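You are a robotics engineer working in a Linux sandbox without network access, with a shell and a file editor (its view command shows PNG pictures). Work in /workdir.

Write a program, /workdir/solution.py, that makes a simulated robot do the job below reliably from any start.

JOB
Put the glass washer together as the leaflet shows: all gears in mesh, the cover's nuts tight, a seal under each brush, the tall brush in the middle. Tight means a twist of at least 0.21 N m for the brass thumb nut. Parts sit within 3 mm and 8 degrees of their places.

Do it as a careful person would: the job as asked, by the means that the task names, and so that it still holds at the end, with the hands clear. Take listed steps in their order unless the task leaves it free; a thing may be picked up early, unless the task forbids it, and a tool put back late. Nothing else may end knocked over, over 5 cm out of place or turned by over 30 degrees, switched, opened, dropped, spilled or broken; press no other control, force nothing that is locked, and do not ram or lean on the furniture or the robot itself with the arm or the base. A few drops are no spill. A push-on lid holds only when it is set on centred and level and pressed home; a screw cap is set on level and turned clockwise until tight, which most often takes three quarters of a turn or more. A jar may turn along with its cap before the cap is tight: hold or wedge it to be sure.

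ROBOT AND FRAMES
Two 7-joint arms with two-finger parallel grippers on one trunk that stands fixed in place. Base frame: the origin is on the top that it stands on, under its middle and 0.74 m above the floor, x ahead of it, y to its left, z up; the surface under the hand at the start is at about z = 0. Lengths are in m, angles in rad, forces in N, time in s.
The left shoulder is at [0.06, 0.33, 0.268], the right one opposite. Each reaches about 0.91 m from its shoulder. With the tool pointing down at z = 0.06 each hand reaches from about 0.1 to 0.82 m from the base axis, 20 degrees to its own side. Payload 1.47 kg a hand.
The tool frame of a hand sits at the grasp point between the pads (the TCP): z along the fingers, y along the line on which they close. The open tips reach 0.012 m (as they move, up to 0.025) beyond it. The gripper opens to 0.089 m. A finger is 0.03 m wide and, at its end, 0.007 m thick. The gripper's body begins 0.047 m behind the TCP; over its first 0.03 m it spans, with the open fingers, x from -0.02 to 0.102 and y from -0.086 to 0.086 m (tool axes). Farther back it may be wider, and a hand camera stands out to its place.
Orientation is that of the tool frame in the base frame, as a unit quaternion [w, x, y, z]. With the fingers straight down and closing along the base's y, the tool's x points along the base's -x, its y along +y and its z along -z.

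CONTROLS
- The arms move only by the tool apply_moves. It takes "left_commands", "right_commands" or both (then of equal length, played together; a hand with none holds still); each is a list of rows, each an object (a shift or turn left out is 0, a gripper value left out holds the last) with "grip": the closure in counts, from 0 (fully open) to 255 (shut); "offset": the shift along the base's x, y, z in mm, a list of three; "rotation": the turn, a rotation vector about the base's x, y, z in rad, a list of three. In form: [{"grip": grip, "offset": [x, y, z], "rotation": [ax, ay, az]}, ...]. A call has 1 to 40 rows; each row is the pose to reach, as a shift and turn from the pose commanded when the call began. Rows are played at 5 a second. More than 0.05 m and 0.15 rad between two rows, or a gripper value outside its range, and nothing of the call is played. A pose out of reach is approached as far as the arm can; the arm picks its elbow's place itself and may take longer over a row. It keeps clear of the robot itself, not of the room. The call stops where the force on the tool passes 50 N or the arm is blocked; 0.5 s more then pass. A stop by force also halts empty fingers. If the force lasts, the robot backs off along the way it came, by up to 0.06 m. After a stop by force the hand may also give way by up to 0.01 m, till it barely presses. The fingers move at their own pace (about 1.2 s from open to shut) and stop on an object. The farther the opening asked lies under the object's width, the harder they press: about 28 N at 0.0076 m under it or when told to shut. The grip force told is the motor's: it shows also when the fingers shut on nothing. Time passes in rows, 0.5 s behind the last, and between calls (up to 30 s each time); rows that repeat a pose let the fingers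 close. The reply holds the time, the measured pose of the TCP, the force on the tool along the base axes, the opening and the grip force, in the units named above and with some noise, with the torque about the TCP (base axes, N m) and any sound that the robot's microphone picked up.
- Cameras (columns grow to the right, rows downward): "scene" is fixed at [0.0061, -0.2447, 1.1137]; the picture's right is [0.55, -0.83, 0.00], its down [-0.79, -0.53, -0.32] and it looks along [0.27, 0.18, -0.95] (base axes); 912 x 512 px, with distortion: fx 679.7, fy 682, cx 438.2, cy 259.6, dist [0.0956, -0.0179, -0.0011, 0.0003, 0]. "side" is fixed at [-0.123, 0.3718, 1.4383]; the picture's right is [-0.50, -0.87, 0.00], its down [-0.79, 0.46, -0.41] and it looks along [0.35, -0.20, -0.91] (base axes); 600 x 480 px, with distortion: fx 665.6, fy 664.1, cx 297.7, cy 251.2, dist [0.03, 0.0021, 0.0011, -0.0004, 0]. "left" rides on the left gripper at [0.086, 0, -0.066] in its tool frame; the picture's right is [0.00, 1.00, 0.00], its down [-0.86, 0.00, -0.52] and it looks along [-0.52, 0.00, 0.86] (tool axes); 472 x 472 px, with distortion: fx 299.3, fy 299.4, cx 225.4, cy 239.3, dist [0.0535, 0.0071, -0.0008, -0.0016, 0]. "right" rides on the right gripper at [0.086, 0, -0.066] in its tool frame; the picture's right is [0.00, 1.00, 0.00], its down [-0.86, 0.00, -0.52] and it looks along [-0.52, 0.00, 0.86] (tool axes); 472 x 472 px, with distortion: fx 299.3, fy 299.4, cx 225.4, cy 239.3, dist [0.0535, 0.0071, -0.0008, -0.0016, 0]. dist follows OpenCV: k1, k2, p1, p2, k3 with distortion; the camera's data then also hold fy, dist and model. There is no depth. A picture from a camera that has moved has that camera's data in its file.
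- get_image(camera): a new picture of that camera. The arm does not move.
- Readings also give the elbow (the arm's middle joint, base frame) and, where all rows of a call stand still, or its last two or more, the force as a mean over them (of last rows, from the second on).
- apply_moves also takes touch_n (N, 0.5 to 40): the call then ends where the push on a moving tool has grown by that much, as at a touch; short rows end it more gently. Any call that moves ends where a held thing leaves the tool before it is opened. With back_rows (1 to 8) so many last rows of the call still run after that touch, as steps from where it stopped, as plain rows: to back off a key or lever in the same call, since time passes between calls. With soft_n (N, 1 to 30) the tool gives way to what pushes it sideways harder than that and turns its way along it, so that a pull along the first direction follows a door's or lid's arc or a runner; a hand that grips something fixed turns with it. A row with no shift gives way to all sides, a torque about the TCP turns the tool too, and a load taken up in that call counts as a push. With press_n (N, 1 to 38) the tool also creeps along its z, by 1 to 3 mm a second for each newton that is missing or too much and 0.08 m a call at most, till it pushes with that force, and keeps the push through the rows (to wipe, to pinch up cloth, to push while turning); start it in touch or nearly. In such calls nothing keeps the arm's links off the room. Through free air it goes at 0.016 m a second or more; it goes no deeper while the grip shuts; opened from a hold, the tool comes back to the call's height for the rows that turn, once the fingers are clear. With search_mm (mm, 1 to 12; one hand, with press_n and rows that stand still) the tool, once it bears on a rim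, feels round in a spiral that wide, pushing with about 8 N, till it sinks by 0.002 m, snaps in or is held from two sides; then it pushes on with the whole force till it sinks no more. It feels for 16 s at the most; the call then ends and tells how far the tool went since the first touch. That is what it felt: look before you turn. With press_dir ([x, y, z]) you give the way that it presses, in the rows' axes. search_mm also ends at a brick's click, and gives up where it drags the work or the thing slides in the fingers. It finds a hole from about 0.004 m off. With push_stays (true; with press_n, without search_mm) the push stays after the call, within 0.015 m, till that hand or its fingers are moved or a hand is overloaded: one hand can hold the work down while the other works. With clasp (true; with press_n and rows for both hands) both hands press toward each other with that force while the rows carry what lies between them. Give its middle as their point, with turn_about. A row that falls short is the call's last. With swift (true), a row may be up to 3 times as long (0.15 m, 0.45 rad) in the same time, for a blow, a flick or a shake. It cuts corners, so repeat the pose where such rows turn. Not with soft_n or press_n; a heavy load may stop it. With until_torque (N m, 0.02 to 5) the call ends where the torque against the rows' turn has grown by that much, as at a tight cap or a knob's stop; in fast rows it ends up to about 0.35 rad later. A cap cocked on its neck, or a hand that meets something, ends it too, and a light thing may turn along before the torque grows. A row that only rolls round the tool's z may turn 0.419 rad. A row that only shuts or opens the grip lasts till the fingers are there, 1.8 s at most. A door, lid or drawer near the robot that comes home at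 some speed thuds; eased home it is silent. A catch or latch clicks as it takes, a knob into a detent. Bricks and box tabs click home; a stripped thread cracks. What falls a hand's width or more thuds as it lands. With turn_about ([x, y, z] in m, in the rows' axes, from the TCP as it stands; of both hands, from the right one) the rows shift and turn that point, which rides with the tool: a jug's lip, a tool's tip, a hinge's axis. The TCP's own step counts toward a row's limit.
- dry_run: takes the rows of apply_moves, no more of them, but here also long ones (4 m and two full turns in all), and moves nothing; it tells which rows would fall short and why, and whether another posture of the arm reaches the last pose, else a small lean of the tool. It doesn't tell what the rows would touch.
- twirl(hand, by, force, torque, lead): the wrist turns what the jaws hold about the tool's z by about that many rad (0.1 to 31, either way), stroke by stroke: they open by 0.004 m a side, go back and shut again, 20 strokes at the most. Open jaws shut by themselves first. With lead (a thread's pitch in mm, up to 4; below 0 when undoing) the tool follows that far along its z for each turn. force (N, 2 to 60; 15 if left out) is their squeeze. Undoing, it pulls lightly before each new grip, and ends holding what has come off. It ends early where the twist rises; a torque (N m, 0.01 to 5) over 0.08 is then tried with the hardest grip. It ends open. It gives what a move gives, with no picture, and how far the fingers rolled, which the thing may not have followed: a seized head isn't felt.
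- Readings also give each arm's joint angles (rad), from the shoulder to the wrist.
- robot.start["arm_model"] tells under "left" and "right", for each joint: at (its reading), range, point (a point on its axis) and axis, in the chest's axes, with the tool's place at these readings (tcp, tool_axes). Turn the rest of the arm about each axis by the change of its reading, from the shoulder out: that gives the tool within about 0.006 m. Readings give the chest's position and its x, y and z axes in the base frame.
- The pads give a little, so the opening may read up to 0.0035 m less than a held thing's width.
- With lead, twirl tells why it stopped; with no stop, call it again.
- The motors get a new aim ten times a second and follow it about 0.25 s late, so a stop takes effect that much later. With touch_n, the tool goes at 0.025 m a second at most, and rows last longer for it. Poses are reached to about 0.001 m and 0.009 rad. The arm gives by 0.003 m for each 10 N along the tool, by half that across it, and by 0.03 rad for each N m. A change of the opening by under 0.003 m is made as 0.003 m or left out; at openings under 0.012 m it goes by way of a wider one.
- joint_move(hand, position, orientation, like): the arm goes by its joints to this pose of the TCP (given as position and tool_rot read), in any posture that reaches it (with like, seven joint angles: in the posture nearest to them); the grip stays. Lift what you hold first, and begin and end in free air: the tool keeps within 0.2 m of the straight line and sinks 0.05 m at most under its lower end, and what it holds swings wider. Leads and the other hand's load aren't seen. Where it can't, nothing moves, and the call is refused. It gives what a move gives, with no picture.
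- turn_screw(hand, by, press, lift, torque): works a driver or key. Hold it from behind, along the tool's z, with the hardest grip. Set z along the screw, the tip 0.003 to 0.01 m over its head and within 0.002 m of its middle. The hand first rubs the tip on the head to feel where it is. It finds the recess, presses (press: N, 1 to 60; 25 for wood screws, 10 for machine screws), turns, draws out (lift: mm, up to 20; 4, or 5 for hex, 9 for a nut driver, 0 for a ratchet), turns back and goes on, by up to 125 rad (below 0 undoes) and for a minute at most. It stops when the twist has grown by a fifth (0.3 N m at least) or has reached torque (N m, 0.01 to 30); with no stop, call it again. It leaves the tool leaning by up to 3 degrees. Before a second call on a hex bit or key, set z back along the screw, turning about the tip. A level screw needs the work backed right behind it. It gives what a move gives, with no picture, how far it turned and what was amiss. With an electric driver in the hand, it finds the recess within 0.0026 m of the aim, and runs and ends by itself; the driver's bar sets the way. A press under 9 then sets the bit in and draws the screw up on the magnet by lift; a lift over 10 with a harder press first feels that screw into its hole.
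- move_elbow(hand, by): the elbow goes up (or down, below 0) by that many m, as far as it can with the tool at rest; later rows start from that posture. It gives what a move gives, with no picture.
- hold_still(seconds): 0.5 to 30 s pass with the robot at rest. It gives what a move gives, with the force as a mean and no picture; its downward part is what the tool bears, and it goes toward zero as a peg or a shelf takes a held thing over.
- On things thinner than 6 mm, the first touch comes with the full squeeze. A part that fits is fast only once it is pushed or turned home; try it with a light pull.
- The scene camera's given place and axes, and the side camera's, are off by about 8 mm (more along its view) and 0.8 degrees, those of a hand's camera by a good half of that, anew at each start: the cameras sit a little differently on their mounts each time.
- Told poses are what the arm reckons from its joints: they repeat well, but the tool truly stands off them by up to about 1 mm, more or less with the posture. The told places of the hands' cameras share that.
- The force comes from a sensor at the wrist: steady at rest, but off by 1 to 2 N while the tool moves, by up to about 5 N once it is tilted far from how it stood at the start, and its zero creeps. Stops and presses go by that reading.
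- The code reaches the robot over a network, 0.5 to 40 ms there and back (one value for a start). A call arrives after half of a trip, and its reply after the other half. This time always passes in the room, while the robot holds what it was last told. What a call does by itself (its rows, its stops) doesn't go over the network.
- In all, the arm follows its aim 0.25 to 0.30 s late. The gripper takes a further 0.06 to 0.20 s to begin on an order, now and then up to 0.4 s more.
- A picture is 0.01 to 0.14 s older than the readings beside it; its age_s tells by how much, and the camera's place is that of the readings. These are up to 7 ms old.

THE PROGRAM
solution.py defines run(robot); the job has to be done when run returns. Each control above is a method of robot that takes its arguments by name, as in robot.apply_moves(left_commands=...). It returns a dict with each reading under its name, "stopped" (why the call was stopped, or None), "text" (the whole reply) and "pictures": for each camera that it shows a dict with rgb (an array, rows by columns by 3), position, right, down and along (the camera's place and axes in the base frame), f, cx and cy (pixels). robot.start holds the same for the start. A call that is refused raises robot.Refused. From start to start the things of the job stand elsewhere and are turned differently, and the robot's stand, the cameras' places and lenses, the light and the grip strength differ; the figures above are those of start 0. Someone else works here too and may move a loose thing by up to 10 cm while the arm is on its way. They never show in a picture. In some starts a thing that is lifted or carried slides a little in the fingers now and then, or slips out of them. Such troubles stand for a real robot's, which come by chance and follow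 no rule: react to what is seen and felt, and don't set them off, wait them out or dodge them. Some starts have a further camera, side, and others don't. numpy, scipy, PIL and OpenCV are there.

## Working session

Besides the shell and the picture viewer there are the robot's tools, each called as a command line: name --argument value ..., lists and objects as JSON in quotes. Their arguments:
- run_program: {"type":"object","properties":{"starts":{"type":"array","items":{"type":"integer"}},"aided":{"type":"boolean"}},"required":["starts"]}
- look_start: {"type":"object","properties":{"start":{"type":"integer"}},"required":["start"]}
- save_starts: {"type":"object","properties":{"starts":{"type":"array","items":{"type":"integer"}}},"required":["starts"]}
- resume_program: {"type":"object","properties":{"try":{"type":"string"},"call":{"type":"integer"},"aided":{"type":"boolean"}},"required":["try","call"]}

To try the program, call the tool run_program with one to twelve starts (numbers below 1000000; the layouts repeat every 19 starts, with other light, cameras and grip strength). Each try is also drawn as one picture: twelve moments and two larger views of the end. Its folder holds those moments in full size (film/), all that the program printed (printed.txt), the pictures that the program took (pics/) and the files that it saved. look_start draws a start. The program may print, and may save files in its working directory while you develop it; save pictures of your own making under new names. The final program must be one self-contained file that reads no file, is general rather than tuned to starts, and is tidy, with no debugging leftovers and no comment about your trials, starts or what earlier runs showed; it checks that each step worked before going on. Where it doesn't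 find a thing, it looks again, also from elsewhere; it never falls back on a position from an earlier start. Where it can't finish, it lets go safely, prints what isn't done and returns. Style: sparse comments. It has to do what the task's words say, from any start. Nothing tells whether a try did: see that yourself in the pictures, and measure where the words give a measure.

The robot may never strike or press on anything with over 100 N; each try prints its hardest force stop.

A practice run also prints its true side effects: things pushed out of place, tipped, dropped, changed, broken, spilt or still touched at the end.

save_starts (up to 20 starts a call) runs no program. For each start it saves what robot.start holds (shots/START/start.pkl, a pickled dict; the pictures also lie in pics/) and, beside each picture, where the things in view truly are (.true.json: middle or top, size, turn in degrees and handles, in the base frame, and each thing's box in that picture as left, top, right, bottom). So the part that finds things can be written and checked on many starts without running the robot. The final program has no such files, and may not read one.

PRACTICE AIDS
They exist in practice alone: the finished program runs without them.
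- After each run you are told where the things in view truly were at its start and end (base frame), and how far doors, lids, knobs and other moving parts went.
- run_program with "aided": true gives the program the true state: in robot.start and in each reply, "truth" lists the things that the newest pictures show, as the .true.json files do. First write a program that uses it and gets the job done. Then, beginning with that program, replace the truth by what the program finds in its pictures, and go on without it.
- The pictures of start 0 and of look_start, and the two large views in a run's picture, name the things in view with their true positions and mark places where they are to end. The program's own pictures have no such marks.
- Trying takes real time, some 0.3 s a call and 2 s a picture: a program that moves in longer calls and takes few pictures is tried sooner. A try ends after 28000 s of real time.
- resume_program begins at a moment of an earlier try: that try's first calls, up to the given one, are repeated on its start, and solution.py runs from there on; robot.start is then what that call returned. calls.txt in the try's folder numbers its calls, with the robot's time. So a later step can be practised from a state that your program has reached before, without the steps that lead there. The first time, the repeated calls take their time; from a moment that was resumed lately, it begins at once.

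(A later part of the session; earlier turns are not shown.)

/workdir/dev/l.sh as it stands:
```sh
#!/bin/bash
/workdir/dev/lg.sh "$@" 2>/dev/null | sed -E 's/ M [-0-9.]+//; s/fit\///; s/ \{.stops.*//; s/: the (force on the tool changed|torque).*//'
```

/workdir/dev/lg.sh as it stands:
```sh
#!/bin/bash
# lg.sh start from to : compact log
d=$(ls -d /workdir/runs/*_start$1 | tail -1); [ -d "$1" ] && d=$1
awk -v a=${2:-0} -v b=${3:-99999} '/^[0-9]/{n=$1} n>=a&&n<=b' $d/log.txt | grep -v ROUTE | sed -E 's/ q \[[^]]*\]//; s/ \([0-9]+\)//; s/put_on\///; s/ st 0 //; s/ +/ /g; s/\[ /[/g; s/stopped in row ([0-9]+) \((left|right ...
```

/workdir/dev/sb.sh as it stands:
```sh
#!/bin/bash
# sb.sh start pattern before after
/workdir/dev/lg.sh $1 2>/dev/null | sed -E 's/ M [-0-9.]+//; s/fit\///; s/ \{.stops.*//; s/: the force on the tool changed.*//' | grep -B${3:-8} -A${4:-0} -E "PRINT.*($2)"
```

run_program --starts '[57,58,59,60,61,62,63,64,65,66,67,68]'

```text
start 57: the program ran to its end; ended at 923 s after 654 calls; force stops 0; side effects: none; picture: runs/019_start57/film.png
truly, at the start (base frame, m): glass washer base middle [0.28, 0.054, 0.044], turned 173.0 degrees; gear cover middle [0.386, 0.338, 0.016], turned -85.0 degrees; orange drive pinion middle [0.319, -0.383, 0.013], turned -92.0 degrees; white brush gear middle [0.234, -0.194, 0.048], turned -92.0 degrees; shaft seal middle [0.394, -0.182, 0.01], turned -92.0 degrees; short brush middle [0.219, 0.416, 0.06], turned -85.0 degrees; white brush gear middle [0.232, -0.287, 0.048], turned -92.0 degrees; shaft seal middle [0.393, -0.237, 0.01], turned -92.0 degrees; short brush middle [0.227, 0.324, 0.06], turned -85.0 degrees; white brush gear middle [0.229, -0.38, 0.048], turned -92.0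 degrees; shaft seal middle [0.392, -0.292, 0.01], turned -92.0 degrees; short brush middle [0.235, 0.233, 0.06], turned -85.0 degrees; white brush gear middle [0.324, -0.197, 0.048], turned -92.0 degrees; shaft seal middle [0.39, -0.347, 0.01], turned -92.0 degrees; short brush middle [0.464, -0.194, 0.06], turned -92.0 degrees; white brush gear middle [0.322, -0.29, 0.048], turned -92.0 degrees
truly, at the end (base frame, m): glass washer base middle [0.28, 0.054, 0.044], turned 173.0 degrees; gear cover middle [0.281, 0.053, 0.079], turned 173.0 degrees; orange drive pinion middle [0.187, 0.024, 0.058], turned -80.0 degrees; white brush gear middle [0.244, 0.1, 0.093], turned -36.0 degrees; shaft seal middle [0.326, 0.09, 0.078], turned 144.0 degrees; short brush middle [0.244, 0.1, 0.138], turned -152.0 degrees; white brush gear middle [0.316, 0.008, 0.093], turned -40.0 degrees; shaft seal middle [0.317, 0.009, 0.078], turned 15.0 degrees; short brush middle [0.326, 0.09, 0.138], turned -112.0 degrees; white brush gear middle [0.235, 0.018, 0.093], turned -35.0 degrees; shaft seal middle [0.28, 0.054, 0.094], turned -35.0 degrees; short brush middle [0.235, 0.019, 0.138], turned -152.0 degrees; white brush gear middle [0.326, 0.09, 0.093], turned -66.0 degrees; shaft seal middle [0.235, 0.018, 0.078], turned -42.0 degrees; short brush middle [0.316, 0.008, 0.138], turned -155.0 degrees; white brush gear middle [0.28, 0.054, 0.093], turned -20.0 degrees
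Setback: the short brush slipped out of the hand
Setback: the tall brush slipped out of the hand
sim 923 s, real 2303 s, cpu 41 s

start 58: the program ran to its end; ended at 721 s after 521 calls; force stops 0; side effects: none; picture: runs/019_start58/film.png
truly, at the start (base frame, m): glass washer base middle [0.307, 0.024, 0.044], turned 163.0 degrees; gear cover middle [0.418, 0.332, 0.016], turned -89.0 degrees; orange drive pinion middle [0.337, -0.367, 0.013], turned -84.0 degrees; white brush gear middle [0.228, -0.192, 0.048], turned -84.0 degrees; shaft seal middle [0.386, -0.158, 0.01], turned -84.0 degrees; short brush middle [0.256, 0.42, 0.06], turned -89.0 degrees; white brush gear middle [0.238, -0.284, 0.048], turned -84.0 degrees; shaft seal middle [0.392, -0.213, 0.01], turned -84.0 degrees; short brush middle [0.258, 0.328, 0.06], turned -89.0 degrees; white brush gear middle [0.165, -0.435, 0.043], turned -6.0 degrees; shaft seal middle [0.397, -0.268, 0.01], turned -84.0 degrees; short brush middle [0.261, 0.236, 0.06], turned -89.0 degrees; white brush gear middle [0.318, -0.182, 0.048], turned -84.0 degrees; shaft seal middle [0.403, -0.322, 0.01], turned -84.0 degrees; short brush middle [0.457, -0.161, 0.06], turned -84.0 degrees; white brush gear middle [0.328, -0.275, 0.048], turned -84.0 degrees
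truly, at the end (base frame, m): glass washer base middle [0.307, 0.024, 0.044], turned 163.0 degrees; gear cover middle [0.307, 0.023, 0.079], turned 163.0 degrees; orange drive pinion middle [0.209, 0.011, 0.058], turned -90.0 degrees; white brush gear middle [0.358, 0.051, 0.093], turned -77.0 degrees; shaft seal middle [0.386, -0.158, 0.01], turned -84.0 degrees; short brush middle [0.256, 0.42, 0.06], turned -89.0 degrees; white brush gear middle [0.307, 0.024, 0.093], turned -35.0 degrees; shaft seal middle [0.392, -0.213, 0.01], turned -84.0 degrees; short brush middle [0.258, 0.328, 0.06], turned -89.0 degrees; white brush gear middle [0.255, -0.003, 0.093], turned 48.0 degrees; shaft seal middle [0.397, -0.268, 0.01], turned -84.0 degrees; short brush middle [0.261, 0.236, 0.06], turned -89.0 degrees; white brush gear middle [0.279, 0.075, 0.093], turned -47.0 degrees; shaft seal middle [0.403, -0.322, 0.01], turned -84.0 degrees; short brush middle [0.457, -0.161, 0.06], turned -84.0 degrees; white brush gear middle [0.334, -0.027, 0.093], turned -47.0 degrees
Setback: the nut is not where it was seen
Setback: the fingers missed the nut
Setback: the fingers missed the nut
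Setback: the fingers missed the nut
Setback: the nut is not on its seat
Setback: no nut is in sight
Setback: no nut is in sight
Setback: no nut is in sight
Not done: nut, seal, seal, seal, seal, seal, short brush, short brush, short brush, short brush, tall brush
sim 721 s, real 1348 s, cpu 90 s

start 59: the program ran to its end; ended at 911 s after 637 calls; force stops 0; side effects: none; picture: runs/019_start59/film.png
truly, at the start (base frame, m): glass washer base middle [0.273, 0.015, 0.044], turned 5.0 degrees; gear cover middle [0.409, 0.307, 0.016], turned -90.0 degrees; orange drive pinion middle [0.342, -0.374, 0.013], turned -87.0 degrees; white brush gear middle [0.242, -0.193, 0.048], turned -87.0 degrees; shaft seal middle [0.401, -0.167, 0.01], turned -87.0 degrees; short brush middle [0.209, 0.431, 0.06], turned 123.0 degrees; white brush gear middle [0.247, -0.286, 0.048], turned -87.0 degrees; shaft seal middle [0.404, -0.222, 0.01], turned -87.0 degrees; short brush middle [0.249, 0.307, 0.06], turned -90.0 degrees; white brush gear middle [0.203, -0.474, 0.043], turned -127.0 degrees; shaft seal middle [0.407, -0.277, 0.01], turned -87.0 degrees; short brush middle [0.249, 0.215, 0.06], turned -90.0 degrees; white brush gear middle [0.332, -0.188, 0.048], turned -87.0 degrees; shaft seal middle [0.41, -0.332, 0.01], turned -87.0 degrees; short brush middle [0.471, -0.173, 0.06], turned -87.0 degrees; white brush gear middle [0.337, -0.281, 0.048], turned -87.0 degrees
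truly, at the end (base frame, m): glass washer base middle [0.273, 0.015, 0.044], turned 5.0 degrees; gear cover middle [0.274, 0.015, 0.079], turned -175.0 degrees; orange drive pinion middle [0.359, 0.063, 0.058], turned 111.0 degrees; white brush gear middle [0.236, -0.029, 0.093], turned -27.0 degrees; shaft seal middle [0.236, -0.029, 0.078], turned 156.0 degrees; short brush middle [0.31, 0.059, 0.138], turned 8.0 degrees; white brush gear middle [0.273, 0.015, 0.093], turned -38.0 degrees; shaft seal middle [0.229, 0.053, 0.078], turned -9.0 degrees; short brush middle [0.228, 0.053, 0.138], turned -145.0 degrees; white brush gear middle [0.31, 0.06, 0.093], turned -84.0 degrees; shaft seal middle [0.274, 0.015, 0.094], turned -17.0 degrees; short brush middle [0.317, -0.022, 0.138], turned -115.0 degrees; white brush gear middle [0.317, -0.022, 0.093], turned -60.0 degrees; shaft seal middle [0.311, 0.06, 0.078], turned -36.0 degrees; short brush middle [0.236, -0.03, 0.138], turned -52.0 degrees; white brush gear middle [0.229, 0.053, 0.093], turned -23.0 degrees
Setback: the base is not where it was
sim 911 s, real 2262 s, cpu 41 s

start 60: the program ran to its end; ended at 896 s after 627 calls; force stops 0; side effects: none; picture: runs/019_start60/film.png
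truly, at the start (base frame, m): glass washer base middle [0.321, 0.128, 0.044], turned -160.0 degrees; gear cover middle [0.398, 0.428, 0.016], turned -91.0 degrees; orange drive pinion middle [0.389, -0.27, 0.013], turned -85.0 degrees; white brush gear middle [0.284, -0.092, 0.048], turned -85.0 degrees; shaft seal middle [0.442, -0.062, 0.01], turned -85.0 degrees; short brush middle [0.154, 0.519, 0.055], turned -20.0 degrees; white brush gear middle [0.292, -0.185, 0.048], turned -85.0 degrees; shaft seal middle [0.447, -0.117, 0.01], turned -85.0 degrees; short brush middle [0.238, 0.43, 0.06], turned -91.0 degrees; white brush gear middle [0.252, -0.383, 0.043], turned -102.0 degrees; shaft seal middle [0.451, -0.172, 0.01], turned -85.0 degrees; short brush middle [0.237, 0.338, 0.06], turned -91.0 degrees; white brush gear middle [0.374, -0.085, 0.048], turned -85.0 degrees; shaft seal middle [0.455, -0.227, 0.01], turned -85.0 degrees; short brush middle [0.513, -0.067, 0.06], turned -85.0 degrees; white brush gear middle [0.381, -0.177, 0.048], turned -85.0 degrees
truly, at the end (base frame, m): glass washer base middle [0.321, 0.128, 0.044], turned -160.0 degrees; gear cover middle [0.322, 0.127, 0.079], turned -160.0 degrees; orange drive pinion middle [0.251, 0.058, 0.058], turned -104.0 degrees; white brush gear middle [0.346, 0.181, 0.093], turned -58.0 degrees; shaft seal middle [0.346, 0.181, 0.078], turned -57.0 degrees; short brush middle [0.346, 0.181, 0.138], turned -150.0 degrees; white brush gear middle [0.321, 0.128, 0.093], turned -70.0 degrees; shaft seal middle [0.374, 0.104, 0.078], turned -59.0 degrees; short brush middle [0.268, 0.152, 0.138], turned 169.0 degrees; white brush gear middle [0.297, 0.075, 0.093], turned -59.0 degrees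; shaft seal middle [0.322, 0.128, 0.094], turned -43.0 degrees; short brush middle [0.374, 0.103, 0.138], turned 139.0 degrees; white brush gear middle [0.269, 0.152, 0.093], turned -22.0 degrees; shaft seal middle [0.297, 0.075, 0.078], turned -12.0 degrees; short brush middle [0.296, 0.075, 0.138], turned -35.0 degrees; white brush gear middle [0.374, 0.103, 0.093], turned -58.0 degrees
sim 896 s, real 2270 s, cpu 39 s

start 61: the program ran to its end; ended at 1344 s after 1035 calls; force stops 0; side effects: none; picture: runs/019_start61/film.png
truly, at the start (base frame, m): glass washer base middle [0.308, 0.003, 0.044], turned -178.0 degrees; gear cover middle [0.364, 0.276, 0.016], turned -89.0 degrees; orange drive pinion middle [0.267, -0.438, 0.013], turned -91.0 degrees; white brush gear middle [0.18, -0.251, 0.048], turned -91.0 degrees; shaft seal middle [0.34, -0.236, 0.01], turned -91.0 degrees; short brush middle [0.186, 0.397, 0.06], turned 175.0 degrees; white brush gear middle [0.178, -0.344, 0.048], turned -91.0 degrees; shaft seal middle [0.339, -0.291, 0.01], turned -91.0 degrees; short brush middle [0.204, 0.273, 0.06], turned -89.0 degrees; white brush gear middle [0.168, -0.446, 0.048], turned -23.0 degrees; shaft seal middle [0.338, -0.346, 0.01], turned -91.0 degrees; short brush middle [0.206, 0.181, 0.06], turned -89.0 degrees; white brush gear middle [0.27, -0.252, 0.048], turned -91.0 degrees; shaft seal middle [0.338, -0.401, 0.01], turned -91.0 degrees; short brush middle [0.41, -0.247, 0.06], turned -91.0 degrees; white brush gear middle [0.268, -0.345, 0.048], turned -91.0 degrees
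truly, at the end (base frame, m): glass washer base middle [0.308, 0.003, 0.044], turned -178.0 degrees; gear cover middle [0.308, 0.002, 0.079], turned -178.0 degrees; orange drive pinion middle [0.22, -0.041, 0.058], turned -80.0 degrees; white brush gear middle [0.266, 0.042, 0.093], turned -51.0 degrees; shaft seal middle [0.35, -0.036, 0.078], turned 166.0 degrees; short brush middle [0.186, 0.397, 0.06], turned 175.0 degrees; white brush gear middle [0.35, -0.037, 0.093], turned -50.0 degrees; shaft seal middle [0.308, 0.003, 0.094], turned -1.0 degrees; short brush middle [0.204, 0.273, 0.06], turned -89.0 degrees; white brush gear middle [0.268, -0.04, 0.093], turned 71.0 degrees; shaft seal middle [0.269, -0.04, 0.078], turned -38.0 degrees; short brush middle [0.206, 0.181, 0.06], turned -89.0 degrees; white brush gear middle [0.347, 0.045, 0.093], turned -22.0 degrees; shaft seal middle [0.282, -0.015, 0.078], turned -18.0 degrees; short brush middle [0.41, -0.247, 0.06], turned -91.0 degrees; white brush gear middle [0.308, 0.003, 0.093], turned -18.0 degrees
Setback: the gear slipped out of the hand
Setback: the seal is not on its seat
Setback: the seal is not in the hand as it should be
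Setback: no seal is in sight
Setback: no seal is in sight
Setback: no seal is in sight
Setback: no seal is in sight
Setback: no seal is in sight
Setback: no seal is in sight
Setback: no seal is in sight
Not done: seal, short brush, short brush, short brush, short brush, tall brush
sim 1344 s, real 2640 s, cpu 167 s

start 62: the program ran to its end; ended at 880 s after 612 calls; force stops 0; side effects: none; picture: runs/019_start62/film.png
truly, at the start (base frame, m): glass washer base middle [0.28, -0.069, 0.044], turned 15.0 degrees; gear cover middle [0.419, 0.213, 0.016], turned -89.0 degrees; orange drive pinion middle [0.371, -0.462, 0.013], turned -83.0 degrees; white brush gear middle [0.259, -0.288, 0.048], turned -83.0 degrees; shaft seal middle [0.416, -0.253, 0.01], turned -83.0 degrees; short brush middle [0.12, 0.211, 0.055], turned 5.0 degrees; white brush gear middle [0.27, -0.381, 0.048], turned -83.0 degrees; shaft seal middle [0.423, -0.307, 0.01], turned -83.0 degrees; short brush middle [0.259, 0.211, 0.06], turned -89.0 degrees; white brush gear middle [0.156, -0.517, 0.043], turned -168.0 degrees; shaft seal middle [0.429, -0.362, 0.01], turned -83.0 degrees; short brush middle [0.26, 0.119, 0.06], turned -89.0 degrees; white brush gear middle [0.349, -0.278, 0.048], turned -83.0 degrees; shaft seal middle [0.436, -0.416, 0.01], turned -83.0 degrees; short brush middle [0.487, -0.254, 0.06], turned -83.0 degrees; white brush gear middle [0.36, -0.37, 0.048], turned -83.0 degrees
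truly, at the end (base frame, m): glass washer base middle [0.28, -0.069, 0.044], turned 15.0 degrees; gear cover middle [0.281, -0.07, 0.079], turned -165.0 degrees; orange drive pinion middle [0.356, -0.006, 0.058], turned -69.0 degrees; white brush gear middle [0.252, -0.12, 0.093], turned -39.0 degrees; shaft seal middle [0.252, -0.119, 0.078], turned 10.0 degrees; short brush middle [0.23, -0.039, 0.138], turned -10.0 degrees; white brush gear middle [0.281, -0.069, 0.093], turned -8.0 degrees; shaft seal middle [0.23, -0.04, 0.078], turned 9.0 degrees; short brush middle [0.309, -0.019, 0.138], turned -104.0 degrees; white brush gear middle [0.309, -0.019, 0.093], turned -94.0 degrees; shaft seal middle [0.281, -0.069, 0.094], turned -19.0 degrees; short brush middle [0.33, -0.097, 0.138], turned -74.0 degrees; white brush gear middle [0.331, -0.098, 0.093], turned -39.0 degrees; shaft seal middle [0.31, -0.018, 0.078], turned -42.0 degrees; short brush middle [0.251, -0.12, 0.138], turned -38.0 degrees; white brush gear middle [0.23, -0.04, 0.093], turned -41.0 degrees
sim 880 s, real 2235 s, cpu 37 s

start 63: the program ran to its end; ended at 1280 s after 949 calls; force stops 0; side effects: none; picture: runs/019_start63/film.png
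truly, at the start (base frame, m): glass washer base middle [0.292, 0.15, 0.044], turned -88.0 degrees; gear cover middle [0.391, 0.465, 0.016], turned -88.0 degrees; orange drive pinion middle [0.327, -0.235, 0.013], turned -90.0 degrees; white brush gear middle [0.237, -0.05, 0.048], turned -90.0 degrees; shaft seal middle [0.396, -0.032, 0.01], turned -90.0 degrees; short brush middle [0.212, 0.587, 0.06], turned -5.0 degrees; white brush gear middle [0.237, -0.143, 0.048], turned -90.0 degrees; shaft seal middle [0.397, -0.087, 0.01], turned -90.0 degrees; short brush middle [0.231, 0.46, 0.06], turned -88.0 degrees; white brush gear middle [0.237, -0.236, 0.048], turned -90.0 degrees; shaft seal middle [0.397, -0.142, 0.01], turned -90.0 degrees; short brush middle [0.234, 0.368, 0.06], turned -88.0 degrees; white brush gear middle [0.327, -0.049, 0.048], turned -90.0 degrees; shaft seal middle [0.397, -0.197, 0.01], turned -90.0 degrees; short brush middle [0.467, -0.042, 0.06], turned -90.0 degrees; white brush gear middle [0.327, -0.142, 0.048], turned -90.0 degrees
truly, at the end (base frame, m): glass washer base middle [0.292, 0.15, 0.044], turned -88.0 degrees; gear cover middle [0.293, 0.151, 0.079], turned -88.0 degrees; white brush gear middle [0.249, 0.189, 0.093], turned -86.0 degrees; shaft seal middle [0.331, 0.193, 0.078], turned -152.0 degrees; short brush middle [0.212, 0.587, 0.06], turned -5.0 degrees; white brush gear middle [0.331, 0.192, 0.093], turned -57.0 degrees; shaft seal middle [0.293, 0.15, 0.094], turned -89.0 degrees; short brush middle [0.231, 0.46, 0.06], turned -88.0 degrees; white brush gear middle [0.334, 0.11, 0.093], turned -59.0 degrees; shaft seal middle [0.335, 0.111, 0.078], turned -35.0 degrees; short brush middle [0.234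, 0.368, 0.06], turned -88.0 degrees; white brush gear middle [0.253, 0.107, 0.093], turned -87.0 degrees; shaft seal middle [0.331, 0.139, 0.078], turned -66.0 degrees; short brush middle [0.467, -0.042, 0.06], turned -90.0 degrees; white brush gear middle [0.292, 0.15, 0.093], turned -42.0 degrees; shaft seal middle [0.249, 0.189, 0.078], turned -70.0 degrees
Setback: the seal is not on its seat
Setback: no seal is in sight
Setback: no seal is in sight
Setback: no seal is in sight
Setback: no seal is in sight
Setback: no seal is in sight
Setback: no seal is in sight
Setback: no seal is in sight
Not done: seal, short brush, short brush, short brush, short brush, tall brush
sim 1280 s, real 2712 s, cpu 139 s

start 64: the program ran to its end; ended at 986 s after 693 calls; force stops 2, the hardest at 50 N; side effects: none; picture: runs/019_start64/film.png
truly, at the start (base frame, m): glass washer base middle [0.389, 0.051, 0.044], turned 0.0 degrees; gear cover middle [0.399, 0.37, 0.016], turned -87.0 degrees; orange drive pinion middle [0.378, -0.329, 0.013], turned -87.0 degrees; white brush gear middle [0.279, -0.148, 0.048], turned -87.0 degrees; shaft seal middle [0.438, -0.123, 0.01], turned -87.0 degrees; short brush middle [0.156, 0.38, 0.055], turned -102.0 degrees; white brush gear middle [0.284, -0.241, 0.048], turned -87.0 degrees; shaft seal middle [0.441, -0.178, 0.01], turned -87.0 degrees; short brush middle [0.239, 0.362, 0.06], turned -87.0 degrees; shaft seal middle [0.444, -0.233, 0.01], turned -87.0 degrees; short brush middle [0.244, 0.27, 0.06], turned -87.0 degrees; white brush gear middle [0.369, -0.143, 0.048], turned -87.0 degrees; shaft seal middle [0.446, -0.288, 0.01], turned -87.0 degrees; short brush middle [0.509, -0.13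, 0.06], turned -87.0 degrees; white brush gear middle [0.374, -0.236, 0.048], turned -87.0 degrees; shaft seal middle [0.449, -0.343, 0.01], turned -87.0 degrees
truly, at the end (base frame, m): glass washer base middle [0.389, 0.051, 0.044], turned 0.0 degrees; gear cover middle [0.39, 0.05, 0.079], turned 180.0 degrees; orange drive pinion middle [0.478, 0.091, 0.058], turned 97.0 degrees; white brush gear middle [0.347, 0.01, 0.093], turned -54.0 degrees; shaft seal middle [0.348, 0.01, 0.078], turned 116.0 degrees; short brush middle [0.348, 0.092, 0.138], turned 107.0 degrees; white brush gear middle [0.389, 0.051, 0.093], turned -20.0 degrees; shaft seal middle [0.348, 0.092, 0.078], turned -18.0 degrees; short brush middle [0.43, 0.091, 0.138], turned 123.0 degrees; shaft seal middle [0.389, 0.051, 0.094], turned -18.0 degrees; short brush middle [0.347, 0.01, 0.138], turned -177.0 degrees; white brush gear middle [0.43, 0.009, 0.093], turned -83.0 degrees; shaft seal middle [0.431, 0.092, 0.078], turned -62.0 degrees; short brush middle [0.43, 0.009, 0.138], turned -178.0 degrees; white brush gear middle [0.348, 0.092, 0.093], turned -29.0 degrees; shaft seal middle [0.43, 0.01, 0.078], turned -85.0 degrees
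Setback: stopped in row 2 (right hand): the force on the tool passed its limit at 50 N (the readings are from after the stop); the commanded pose is now the measured one
Setback: stopped in row 3 (right hand): the force on the tool passed its limit at 50 N (the readings are from after the stop); the commanded pose is now the measured one
sim 986 s, real 2489 s, cpu 43 s

start 65: the program ran to its end; ended at 953 s after 672 calls; force stops 2, the hardest at 50 N; side effects: none; picture: runs/019_start65/film.png
truly, at the start (base frame, m): glass washer base middle [0.292, 0.034, 0.044], turned -16.0 degrees; gear cover middle [0.4, 0.325, 0.016], turned -91.0 degrees; orange drive pinion middle [0.355, -0.383, 0.013], turned -87.0 degrees; white brush gear middle [0.254, -0.203, 0.048], turned -87.0 degrees; shaft seal middle [0.413, -0.176, 0.01], turned -87.0 degrees; short brush middle [0.213, 0.44, 0.06], turned 94.0 degrees; white brush gear middle [0.259, -0.296, 0.048], turned -87.0 degrees; shaft seal middle [0.416, -0.231, 0.01], turned -87.0 degrees; short brush middle [0.24, 0.328, 0.06], turned -91.0 degrees; white brush gear middle [0.265, -0.388, 0.048], turned -87.0 degrees; shaft seal middle [0.419, -0.286, 0.01], turned -87.0 degrees; short brush middle [0.238, 0.236, 0.06], turned -91.0 degrees; white brush gear middle [0.344, -0.197, 0.048], turned -87.0 degrees; shaft seal middle [0.422, -0.341, 0.01], turned -87.0 degrees; short brush middle [0.483, -0.182, 0.06], turned -87.0 degrees; white brush gear middle [0.349, -0.29, 0.048], turned -87.0 degrees
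truly, at the end (base frame, m): glass washer base middle [0.292, 0.034, 0.044], turned -16.0 degrees; gear cover middle [0.292, 0.033, 0.079], turned 164.0 degrees; orange drive pinion middle [0.39, 0.048, 0.058], turned 1.0 degrees; white brush gear middle [0.241, 0.006, 0.093], turned -18.0 degrees; shaft seal middle [0.241, 0.006, 0.078], turned 131.0 degrees; short brush middle [0.265, 0.084, 0.138], turned 15.0 degrees; white brush gear middle [0.292, 0.034, 0.093], turned -27.0 degrees; shaft seal middle [0.265, 0.085, 0.078], turned -28.0 degrees; short brush middle [0.343, 0.062, 0.138], turned 163.0 degrees; white brush gear middle [0.343, 0.062, 0.093], turned -17.0 degrees; shaft seal middle [0.293, 0.034, 0.094], turned -36.0 degrees; short brush middle [0.241, 0.006, 0.138], turned -142.0 degrees; white brush gear middle [0.32, -0.017, 0.093], turned -84.0 degrees; shaft seal middle [0.343, 0.062, 0.078], turned -48.0 degrees; short brush middle [0.32, -0.017, 0.138], turned -43.0 degrees; white brush gear middle [0.265, 0.085, 0.093], turned -17.0 degrees
Setback: the pinion is not where it was seen
Setback: stopped in row 4 (right hand): the force on the tool passed its limit at 50 N (the readings are from after the stop); the commanded pose is now the measured one
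Setback: the fingers missed the seal
Setback: stopped in row 3 (right hand): the force on the tool passed its limit at 50 N (the readings are from after the stop); the commanded pose is now the measured one
sim 953 s, real 2316 s, cpu 45 s

start 66: the program ran to its end; ended at 964 s after 680 calls; force stops 0; side effects: none; picture: runs/019_start66/film.png
truly, at the start (base frame, m): glass washer base middle [0.274, 0.153, 0.044], turned 177.0 degrees; gear cover middle [0.415, 0.419, 0.016], turned -90.0 degrees; orange drive pinion middle [0.327, -0.272, 0.013], turned -89.0 degrees; white brush gear middle [0.235, -0.087, 0.048], turned -89.0 degrees; shaft seal middle [0.395, -0.068, 0.01], turned -89.0 degrees; short brush middle [0.114, 0.445, 0.055], turned -137.0 degrees; white brush gear middle [0.236, -0.18, 0.048], turned -89.0 degrees; shaft seal middle [0.395, -0.123, 0.01], turned -89.0 degrees; short brush middle [0.255, 0.419, 0.06], turned -90.0 degrees; white brush gear middle [0.227, -0.385, 0.043], turned -106.0 degrees; shaft seal middle [0.396, -0.178, 0.01], turned -89.0 degrees; short brush middle [0.255, 0.327, 0.06], turned -90.0 degrees; white brush gear middle [0.325, -0.086, 0.048], turned -89.0 degrees; shaft seal middle [0.397, -0.233, 0.01], turned -89.0 degrees; short brush middle [0.465, -0.078, 0.06], turned -89.0 degrees; white brush gear middle [0.326, -0.179, 0.048], turned -89.0 degrees
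truly, at the end (base frame, m): glass washer base middle [0.274, 0.153, 0.044], turned 177.0 degrees; gear cover middle [0.275, 0.154, 0.079], turned 177.0 degrees; orange drive pinion middle [0.182, 0.117, 0.058], turned -155.0 degrees; white brush gear middle [0.317, 0.192, 0.093], turned -86.0 degrees; shaft seal middle [0.317, 0.192, 0.078], turned 175.0 degrees; short brush middle [0.235, 0.197, 0.138], turned 160.0 degrees; white brush gear middle [0.274, 0.153, 0.093], turned -22.0 degrees; shaft seal middle [0.312, 0.11, 0.078], turned -85.0 degrees; short brush middle [0.316, 0.192, 0.138], turned 177.0 degrees; white brush gear middle [0.23, 0.115, 0.093], turned -64.0 degrees; shaft seal middle [0.274, 0.154, 0.094], turned -35.0 degrees; short brush middle [0.23, 0.115, 0.138], turned 177.0 degrees; white brush gear middle [0.235, 0.197, 0.093], turned -57.0 degrees; shaft seal middle [0.23, 0.115, 0.078], turned -20.0 degrees; short brush middle [0.312, 0.109, 0.138], turned -63.0 degrees; white brush gear middle [0.312, 0.109, 0.093], turned -64.0 degrees
Setback: the fingers missed the seal
sim 964 s, real 2480 s, cpu 41 s

start 67: the program ran to its end; ended at 142 s after 115 calls; force stops 0; side effects: none; picture: runs/019_start67/film.png
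truly, at the start (base frame, m): glass washer base middle [0.243, 0.067, 0.044], turned 21.0 degrees; gear cover middle [0.366, 0.371, 0.016], turned -90.0 degrees; orange drive pinion middle [0.279, -0.326, 0.013], turned -91.0 degrees; white brush gear middle [0.192, -0.139, 0.048], turned -91.0 degrees; shaft seal middle [0.352, -0.124, 0.01], turned -91.0 degrees; short brush middle [0.221, 0.499, 0.06], turned 98.0 degrees; white brush gear middle [0.19, -0.232, 0.048], turned -91.0 degrees; shaft seal middle [0.351, -0.179, 0.01], turned -91.0 degrees; short brush middle [0.206, 0.371, 0.06], turned -90.0 degrees; white brush gear middle [0.189, -0.325, 0.048], turned -91.0 degrees; shaft seal middle [0.35, -0.234, 0.01], turned -91.0 degrees; short brush middle [0.206, 0.279, 0.06], turned -90.0 degrees; white brush gear middle [0.282, -0.14, 0.048], turned -91.0 degrees; shaft seal middle [0.35, -0.289, 0.01], turned -91.0 degrees; short brush middle [0.422, -0.135, 0.06], turned -91.0 degrees; white brush gear middle [0.28, -0.233, 0.048], turned -91.0 degrees
truly, at the end (base frame, m): glass washer base middle [0.243, 0.067, 0.044], turned 21.0 degrees; gear cover middle [0.366, 0.371, 0.016], turned -90.0 degrees; orange drive pinion middle [0.279, -0.326, 0.013], turned -91.0 degrees; white brush gear middle [0.192, -0.139, 0.048], turned -91.0 degrees; shaft seal middle [0.352, -0.124, 0.01], turned -91.0 degrees; short brush middle [0.221, 0.499, 0.06], turned 98.0 degrees; white brush gear middle [0.19, -0.232, 0.048], turned -91.0 degrees; shaft seal middle [0.351, -0.179, 0.01], turned -91.0 degrees; short brush middle [0.206, 0.371, 0.06], turned -90.0 degrees; white brush gear middle [0.189, -0.325, 0.048], turned -91.0 degrees; shaft seal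 middle [0.35, -0.234, 0.01], turned -91.0 degrees; short brush middle [0.206, 0.279, 0.06], turned -90.0 degrees; white brush gear middle [0.282, -0.14, 0.048], turned -91.0 degrees; shaft seal middle [0.35, -0.289, 0.01], turned -91.0 degrees; short brush middle [0.422, -0.135, 0.06], turned -91.0 degrees; white brush gear middle [0.269, -0.267, 0.048], turned -94.0 degrees
Setback: the right arm refused a move: it found no way there; nothing moved
Setback: the right arm refused a move: it found no way there; nothing moved
Setback: the right arm refused a move: it found no way there; nothing moved
Setback: the right arm refused a move: it found no way there; nothing moved
Setback: the right arm refused a move: it found no way there; nothing moved
Setback: the right arm refused a move: it found no way there; nothing moved
Setback: the right arm refused a move: it found no way there; nothing moved
Not done: pinion, gear, gear, gear, gear, gear, cover, nut, nut, seal, seal, seal, seal, seal, short brush, short brush, short brush, short brush, tall brush
sim 142 s, real 212 s, cpu 30 s

start 68: the program ran to its end; ended at 135 s after 104 calls; force stops 0; side effects: none; picture: runs/019_start68/film.png
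truly, at the start (base frame, m): glass washer base middle [0.366, 0.013, 0.044], turned -90.0 degrees; gear cover middle [0.398, 0.358, 0.016], turned -81.0 degrees; orange drive pinion middle [0.327, -0.374, 0.013], turned -89.0 degrees; white brush gear middle [0.232, -0.191, 0.048], turned -89.0 degrees; shaft seal middle [0.392, -0.17, 0.01], turned -89.0 degrees; short brush middle [0.204, 0.399, 0.06], turned -157.0 degrees; white brush gear middle [0.235, -0.284, 0.048], turned -89.0 degrees; shaft seal middle [0.393, -0.225, 0.01], turned -89.0 degrees; short brush middle [0.24, 0.333, 0.06], turned -81.0 degrees; white brush gear middle [0.221, -0.476, 0.043], turned 134.0 degrees; shaft seal middle [0.395, -0.28, 0.01], turned -89.0 degrees; short brush middle [0.254, 0.242, 0.06], turned -81.0 degrees; white brush gear middle [0.322, -0.188, 0.048], turned -89.0 degrees; shaft seal middle [0.396, -0.335, 0.01], turned -89.0 degrees; short brush middle [0.462, -0.178, 0.06], turned -89.0 degrees; white brush gear middle [0.325, -0.281, 0.048], turned -89.0 degrees
truly, at the end (base frame, m): glass washer base middle [0.366, 0.013, 0.044], turned -90.0 degrees; gear cover middle [0.398, 0.358, 0.016], turned -81.0 degrees; orange drive pinion middle [0.263, -0.379, 0.013], turned -89.0 degrees; white brush gear middle [0.232, -0.191, 0.048], turned -89.0 degrees; shaft seal middle [0.392, -0.17, 0.01], turned -89.0 degrees; short brush middle [0.204, 0.399, 0.06], turned -157.0 degrees; white brush gear middle [0.235, -0.284, 0.048], turned -89.0 degrees; shaft seal middle [0.393, -0.225, 0.01], turned -89.0 degrees; short brush middle [0.24, 0.333, 0.06], turned -81.0 degrees; white brush gear middle [0.221, -0.476, 0.043], turned 134.0 degrees; shaft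 seal middle [0.395, -0.28, 0.01], turned -89.0 degrees; short brush middle [0.254, 0.242, 0.06], turned -81.0 degrees; white brush gear middle [0.322, -0.188, 0.048], turned -89.0 degrees; shaft seal middle [0.396, -0.335, 0.01], turned -89.0 degrees; short brush middle [0.462, -0.178, 0.06], turned -89.0 degrees; white brush gear middle [0.325, -0.281, 0.048], turned -89.0 degrees
Setback: the pinion is not where it was seen
Setback: the right arm refused a move: it found no way there; nothing moved
Setback: the right arm refused a move: it found no way there; nothing moved
Setback: the right arm refused a move: it found no way there; nothing moved
Setback: the right arm refused a move: it found no way there; nothing moved
Setback: the right arm refused a move: it found no way there; nothing moved
Setback: the right arm refused a move: it found no way there; nothing moved
Not done: pinion, gear, gear, gear, gear, gear, cover, nut, nut, seal, seal, seal, seal, seal, short brush, short brush, short brush, short brush, tall brush
sim 135 s, real 200 s, cpu 27 s
```

```bash
cd /workdir
for s in 67 68; do echo == $s; grep -m1 -B9 "refused" runs/019_start$s/log.txt | cut -c1-200; done; echo == 58; dev/sb.sh 58 "missed the nut|not on its seat" 9
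```

```text
== 67
50 82.4 (130) l get_bearings/survey/overview/travel [290.1 495.8 275. ] h0.2/-0.1 gap 88.8 g 0.3 F [ 0.1 -0.3 -0.2] M 0.00 q [-0.61 -0.68 -0.01  2.49 -0.01  1.33 -0.62] st 0  
51 83.4 (131) l get_bearings/survey/overview [290.1 495.8 275. ] h0.2/-0.1 gap 88.8 g 0.0 F [ 0.2 -0.1 -0.1] M 0.01 q [-0.61 -0.68 -0.01  2.49 -0.01  1.33 -0.62] st 0  
  STOCK None ta(418,-334,5) sh(421,-134,5) sh(206,371,5) sh(206,279,5) ge(190,-138,5) ge(189,-322,5) ge(189,-229,5) ge(281,-138,5) ge(280,-231,5) co(365,371,5) pi(279,-324,5) nu(420,-262,5) nu(420,-20
  PLAN right pinion [ 279.74 -324.29    5.  ] [ 13.77 -22.5    0.  ]
  ROUTE hazard 6.2 stops 2 [-0.23 -0.45  0.    2.47 -0.    1.12 -0.23]
53 87.5 (137) l fit/put_on/take/use/park/travel [389.5 407.5 229.5] h0.2/-0.1 gap 88.8 g 0.0 F [ 0.1 -0.3  0.1] M 0.01 q [-0.22 -0.45 -0.01  2.46 -0.    1.13 -0.23] st 0  
  ROUTE hazard 5.2 stops 2 [-0.94 -1.34  1.05  2.95  1.02  1.44 -0.36]
54 89.0 (139) r fit/put_on/take/travel [ 314.8 -274.2  210.6] h-5.5/1.0 gap 30.0 g 0.1 F [0.  0.5 0.1] M 0.01 q [-0.46 -0.91  0.51  2.72  0.5   1.28 -0.18] st 0  
55 90.0 (141) r fit/put_on/take/travel [ 296.  -282.7  164.4] h-12.9/0.4 gap 30.0 g 0.0 F [0.  0.8 0. ] M 0.01 q [-0.65 -1.09  0.74  2.84  0.72  1.32 -0.23] st 0  
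PRINT Setback: the right arm refused a move: it found no way there; nothing moved
== 68
54 87.4 (138) r recover/let_go/rise [ 325.3 -374.3  184.6] h-21.0/0.0 gap 52.8 g 0.0 F [ 0.1 -0.3  0.2] M 0.00 q [-0.17 -0.68  0.    2.76 -0.    1.07  0.2 ] st 0  
  ROUTE hazard 6.0 stops 2 [-0.34 -0.96  0.    2.71  0.17  0.98 -0.41]
55 89.1 (140) r recover/survey/overview/travel [ 359.7 -407.8  300.2] h0.0/25.1 gap 52.8 g 0.1 F [-0.5  0.2 -0.3] M -0.02 q [-0.34 -0.96 -0.    2.71  0.17  0.99 -0.41] st 0  
56 90.4 (141) r recover/survey/overview/travel [ 359.8 -407.8  300.1] h-0.1/25.1 gap 88.8 g 0.1 F [-0.3  0.1  0. ] M -0.02 q [-0.34 -0.96 -0.    2.71  0.17  0.99 -0.41] st 0  
57 91.5 (142) r recover/survey/overview [ 359.8 -407.8  300.1] h-0.1/25.1 gap 88.8 g 0.0 F [-0.3 -0.1  0. ] M 0.00 q [-0.34 -0.96 -0.    2.71  0.17  0.99 -0.41] st 0  
  STOCK None ta(466,-377,5) sh(240,333,5) sh(254,242,5) sh(461,-177,5) sh(209,396,5) ge(232,-191,5) ge(323,-281,5) ge(234,-285,5) ge(221,-476,0) ge(321,-188,5) co(398,358,5) nu(463,-249,5) nu(464,-305
  PLAN right pinion [ 263.26 -378.89    5.  ] [20.82 67.5   0.  ]
  ROUTE hazard 5.5 stops 2 [-1.24 -1.52  1.17  2.99  1.17  1.58 -2.28]
59 95.0 (148) r fit/put_on/take/travel [ 314.8 -347.2  216.4] h39.0/9.2 gap 88.8 g 0.0 F [-0.4 -0.1 -0.1] M 0.00 q [-0.77 -1.24  0.58  2.85  0.66  1.27 -1.33] st 0  
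PRINT Setback: the right arm refused a move: it found no way there; nothing moved
== 58
289 422.2 r tighten/feel_nut/reach_over/travel [208.8 56.5 129.9] h78.0/14.8 gap 35.6 g 0.0 F [0.2 -0.2 0.3] 
290 423.3 r tighten/feel_nut/reach_over/travel [209.5 58.2 131.9] h80.2/0.1 gap 35.6 g 0.0 F [0. 0.1 0.6] 
291 424.5 r tighten/feel_nut/reach_over/grip [209.5 58.2 131.9] h80.2/0.1 gap 16.8 g 0.0 F [0.5 0.1 0.4] 
292 425.9 r tighten/feel_nut/lower [209.3 58.3 122.7] h80.2/0.2 gap 16.8 g 0.1 F [0.2 -0.1 0.6]STOP5
293 426.6 r tighten/feel_nut/rise [209.5 57.9 127.1] h80.2/0.2 gap 16.8 g 0.0 F [0.3 0.1 0.4] 
294 427.9 r tighten/grip [209.5 57.6 126. ] h80.2/0.2 gap 35.6 g 0.1 F [0.1 -0.1 0.5] 
295 429.3 r tighten/lower [208.5 58. 111. ] h80.2/0.2 gap 35.6 g 0.1 F [0.3 -0.1 0.7] 
296 431.2 r tighten/screw_down/roll [208.5 58.1 111.3] h-149.8/0.2 gap 36.0 g 0.4 F [0.3 0.6 0.3] 
297 432.5 r tighten/screw_down/grip [207.3 58.7 111.7] h-149.7/0.2 gap 16.0 g 28.4 F [-2. 1.6 0.9] 
PRINT Setback: the fingers missed the nut
--
305 445.9 l tighten/feel_nut/reach_over/travel [209.1 57. 169. ] h-80.2/0.1 gap 88.4 g 0.0 F [0. -0.6 -0.5] 
306 446.9 l tighten/feel_nut/reach_over/travel [209.3 57. 131.7] h-80.1/0.2 gap 88.4 g 0.0 F [-0.4 -0.3 -0.5] 
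307 448.6 l tighten/feel_nut/reach_over/grip [209.2 57.2 131.4] h-80.1/0.2 gap 16.4 g 0.0 F [-0.3 -0.4 -0.3] 
308 449.9 l tighten/feel_nut/lower [209.4 56.6 123.4] h-80.1/0.2 gap 16.4 g 0.0 F [-0.3 -0.3 0.1]STOP4
309 450.6 l tighten/feel_nut/rise [208.9 57.3 127.9] h-80.1/0.2 gap 16.4 g 0.0 F [-0.4 -0.3 -0.5] 
310 451.7 l tighten/grip [208.9 57.3 127.9] h-80.0/0.2 gap 36.4 g 0.0 F [-0.2 -0.4 -0.5] 
311 452.9 l tighten/lower [209.3 56.7 122.7] h-80.1/0.2 gap 36.4 g 0.2 F [-0.5 -0.2 0.4]STOP3
312 454.8 l tighten/screw_down/roll [209.4 57.1 122.4] h50.1/0.0 gap 36.4 g 0.0 F [-0.3 -0.2 -0.5] 
313 456.3 l tighten/screw_down/grip [210.1 56.5 123.7] h50.2/-0.1 gap 0.0 g 20.4 F [0.2 -0.3 2.3] 
PRINT Setback: the fingers missed the nut
--
320 467.9 l tighten/feel_nut/reach_over/travel [208.7 57.4 168.6] h-80.3/-0.1 gap 88.8 g 0.1 F [-0.3 -0.2 -0.4] 
321 468.9 l tighten/feel_nut/reach_over/travel [208.7 57.8 130.7] h-80.2/-0.2 gap 88.8 g 0.0 F [-0.3 0.2 -0.6] 
322 470.6 l tighten/feel_nut/reach_over/grip [208.9 57.9 131.5] h-80.2/-0.1 gap 16.4 g 0.1 F [-0.3 -0.3 -0.6] 
323 472.3 l tighten/feel_nut/lower [208.9 57.5 113.6] h-80.2/-0.1 gap 16.4 g 0.0 F [-0.3 0. 0.7]STOP5
324 473.1 l tighten/feel_nut/rise [208.6 57.8 117.7] h-80.2/-0.1 gap 16.4 g 0.0 F [-0.4 -0.4 -0.6] 
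325 474.2 l tighten/grip [208.6 57.8 117.6] h-80.2/-0.1 gap 36.4 g 0.1 F [-0.3 -0.2 -0.5] 
326 475.5 l tighten/lower [208.7 57.6 102.1] h-80.2/-0.1 gap 36.4 g 0.1 F [-0.3 -0.1 -0.4] 
327 477.5 l tighten/screw_down/roll [209. 58. 102.4] h50.4/0.0 gap 36.4 g 0.1 F [0. -0.3 -0.6] 
328 479.0 l tighten/screw_down/grip [210. 57.1 102.7] h49.9/-0.0 gap 5.6 g 27.5 F [2. -2.1 -0.5] 
PRINT Setback: the fingers missed the nut
--
331 483.9 l recover/survey/overview/travel [290. 111. 274.8] h0.1/0.3 gap 16.0 g 0.0 F [-0.4 -0.2 -0.5] 
332 485.7 l recover/survey/overview/travel [290.1 111.1 274.7] h0.1/0.3 gap 88.8 g 0.1 F [-0.4 -0.3 -0.4] 
333 486.7 l recover/survey/overview [290.1 111.1 274.7] h0.1/0.3 gap 88.8 g 0.0 F [-0.4 -0.2 -0.5] 
 STOCK None ta(478,-359,5) sh(256,419,5) sh(457,-160,5) sh(258,327,5) sh(261,235,5) se(403,-321,5) se(398,-266,5) se(409,-376,5) se(392,-211,5) se(385,-157,5)
335 489.7 l tighten/feel_nut/reach_over/travel [208.8 57.5 168.9] h-80.2/-0.2 gap 88.8 g 0.1 F [-0.2 -0.2 -0.3] 
336 490.7 l tighten/feel_nut/reach_over/travel [209. 58.1 131.1] h-80.0/-0.2 gap 88.8 g 0.0 F [-0.7 -0.4 -0.3] 
337 492.4 l tighten/feel_nut/reach_over/grip [209.1 57.8 131.3] h-80.2/-0.2 gap 16.4 g 0.1 F [-0.2 -0.1 -0.2] 
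338 493.9 l tighten/feel_nut/lower [208.9 58.1 109.4] h-80.2/-0.2 gap 16.4 g 0.0 F [-0.3 -0.3 -0.4] 
339 494.7 l tighten/feel_nut/rise [209. 57.9 113.5] h-80.2/-0.2 gap 16.4 g 0.0 F [-0.4 -0.2 -0.5] 
PRINT Setback: the nut is not on its seat
```

```bash
cd /workdir && for s in 61 63; do echo == $s; dev/sb.sh $s "not on its seat" 32 | head -24; done
```

```text
== 61
349 532.6 r take/settle [337.9 -400.9 65.1] h5.2/-0.1 gap 34.5 g 0.1 F [0.1 0.2 -0.7] 
350 534.5 r take/lower [338.4 -401.1 32.3] h5.2/-0.1 gap 34.5 g 0.1 F [0.1 0. -0.8] 
351 536.7 r take/lift/grip [337.8 -401. 32.6] h5.2/0.0 gap 20.7 g 5.7 F [0.3 0.3 -0.6]STOP1: the held thing left the tool; the commanded pose is now the measur
352 537.5 r take/lift/grip [338. -401.1 32.4] h5.2/0.0 gap 20.4 g 4.4 F [-0.4 0.4 2. ] 
353 539.0 r take/lift/rise [337.2 -400.9 76.4] h5.2/0.0 gap 20.4 g 4.3 F [0.3 0.1 -0.9] 
354 540.4 r insert/travel [337.7 -401. 130.4] h5.2/0.0 gap 20.4 g 4.4 F [0.1 -0.1 -1. ] 
355 543.2 r insert/travel [268.8 -39.9 192. ] h67.3/-0.0 gap 20.4 g 4.1 F [0.3 -0.1 -0.4] 
356 544.2 r insert [268.8 -39.9 192.1] h67.3/-0.0 gap 20.4 g 4.5 F [0.2 0. -0.4] 
 HELD 357 seal [-0.01 -0.02 0.37] [-0. -0. 0.] share 0.86
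 MEASURE 357 shaft slack 3 [267.75 -39.2 0. ] moved [-0.43 0.42] 0.00 share 0.68
358 545.2 r insert/settle [268.2 -40. 169.8] h67.3/-0.2 gap 20.4 g 4.9 F [0.2 0.1 -0.5] 
359 545.9 r insert/settle [268.4 -38.7 169.5] h67.3/-0.0 gap 20.4 g 4.5 F [-0.2 0.4 -0.4] 
360 547.9 r insert/lower [268.4 -37.7 161.8] h67.3/-0.0 gap 20.4 g 4.0 F [0.2 -0.3 -0.3] 
361 548.8 r grip [268.4 -37.7 161.7] h67.3/-0.0 gap 32.1 g 0.0 F [0.2 -0.3 -0.3] 
362 549.8 r rise [268.3 -37.9 179.6] h67.3/-0.0 gap 32.4 g 0.0 F [0.2 0. -0.4] 
363 550.5 r push_home/reach_over/settle [267.5 -39.5 173.2] h67.3/0.2 gap 32.4 g 0.1 F [0. 0. -0.3] 
364 551.8 r push_home/reach_over/grip [267.4 -39.5 173.1] h67.3/0.1 gap 8.4 g 0.1 F [0. 0.1 -0.4] 
365 552.8 r push_home/bear_down [267.6 -39.5 169.5] h67.3/0.1 gap 8.4 g 0.1 F [0.2 -0.4 -0.7] 
366 553.7 r push_home/bear_down [267.5 -39.3 167.5] h67.3/0.1 gap 8.4 g 0.0 F [0.1 -0.2 -0.5] 
367 554.6 r push_home/bear_down [267.8 -39.4 164.3] h67.3/0.1 gap 8.4 g 0.0 F [0.2 -0.1 -0.9] 
368 555.6 r push_home/bear_down [267.7 -39.2 161. ] h67.3/0.1 gap 8.4 g 0.2 F [0.2 0.1 -0.8] 
369 556.5 r push_home/bear_down [268.7 -38.8 158.5] h67.3/0.2 gap 8.4 g 0.2 F [0. 0.5 0.8] 
370 557.5 r push_home [267.5 -38.9 173.2] h67.3/0.2 gap 8.4 g 0.1 F [0.4 0. -0.3] 
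371 558.4 r push_home/grip [267.5 -38.8 173.2] h67.3/0.2 gap 16.5 g 0.1 F [0.1 0. -0.5] 
== 63
 MEASURE 340 seal slack 6 [396.77 -197.1 5. ] moved [-0.56 -0.41] -0.00 share 0.92
 MEASURE 340 seal slack 18 [396.78 -197.1 5. ] moved [-0.56 -0.42] -0.00 share 0.92
341 553.7 r take/settle [396.4 -196.6 65.1] h4.9/-0.0 gap 34.4 g 0.0 F [0.3 0. -0.1] 
342 555.6 r take/lower [397.1 -196.5 32.4] h4.9/-0.0 gap 34.4 g 0.0 F [0.3 0.2 0. ] 
343 557.5 r take/lift/grip [396.8 -196.3 31.9] h4.9/-0.0 gap 23.6 g 5.6 F [0.4 0.3 -0.2]STOP1: the held thing left the tool; the commanded pose is now the mea
344 558.2 r take/lift/grip [397.3 -197.2 32.2] h4.9/0.0 gap 20.1 g 4.3 F [0.4 0.4 0. ] 
345 559.8 r take/lift/rise [396.6 -197.3 77.3] h4.9/0.0 gap 20.1 g 4.8 F [0.5 0. 0. ] 
346 560.8 r insert/travel [397. -197.4 90.1] h4.9/0.0 gap 20.1 g 4.4 F [0.4 -0.1 -0.3] 
347 563.4 r insert/travel [334.9 112.3 192.3] h92.3/0.0 gap 20.1 g 4.3 F [0.4 0. -0.2] 
348 564.4 r insert [334.9 112.4 192.3] h92.3/0.0 gap 20.1 g 3.8 F [0.3 0.1 -0.2] 
 HELD 349 seal [0. 0.02 0.54] [0. 1. 0.] share 0.91
 MEASURE 349 shaft slack 3 [334.39 110.45 0. ] moved [0.02 -2.19] -0.00 share 0.73
350 566.3 r insert/settle [334.1 111.4 170.2] h92.3/0.0 gap 20.1 g 4.6 F [0.4 0.1 -0.2] 
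351 567.4 r insert/lower [334.3 111.7 161.3] h92.3/0.0 gap 20.1 g 5.0 F [0.4 0. 0. ] 
352 568.6 r grip [334.3 111.7 161.3] h92.3/0.0 gap 32.9 g 0.0 F [0.4 0.2 0. ] 
353 569.6 r rise [334.2 111.5 179.3] h92.3/0.1 gap 32.9 g 0.1 F [0.3 0. -0.1] 
354 570.4 r push_home/reach_over/settle [334.2 110.7 173.1] h92.3/0.0 gap 32.9 g 0.0 F [0.5 0. 0. ] 
355 571.5 r push_home/reach_over/grip [334.2 110.7 173.1] h92.3/0.0 gap 7.7 g 0.1 F [0.5 0. -0.1] 
356 572.5 r push_home/bear_down [334.3 110.5 169.9] h92.3/0.0 gap 7.7 g 0.1 F [0.4 0.1 0.1] 
357 573.5 r push_home/bear_down [334.4 110.6 167. ] h92.3/0.0 gap 7.7 g 0.0 F [0.3 0.1 0.1] 
358 574.5 r push_home/bear_down [334.6 111. 164.1] h92.3/0.0 gap 7.7 g 0.0 F [0.4 -0.1 -0.1] 
359 575.5 r push_home/bear_down [334.4 110.8 160.6] h92.3/0.0 gap 7.7 g 0.1 F [0.5 0.3 -0.1] 
360 576.4 r push_home [334.3 110.5 172.5] h92.3/0.0 gap 7.7 g 0.0 F [0.5 0.1 -0.3] 
361 577.4 r push_home/grip [334.3 110.5 172.5] h92.3/0.0 gap 16.4 g 0.1 F [0.5 0.1 -0.3] 
```

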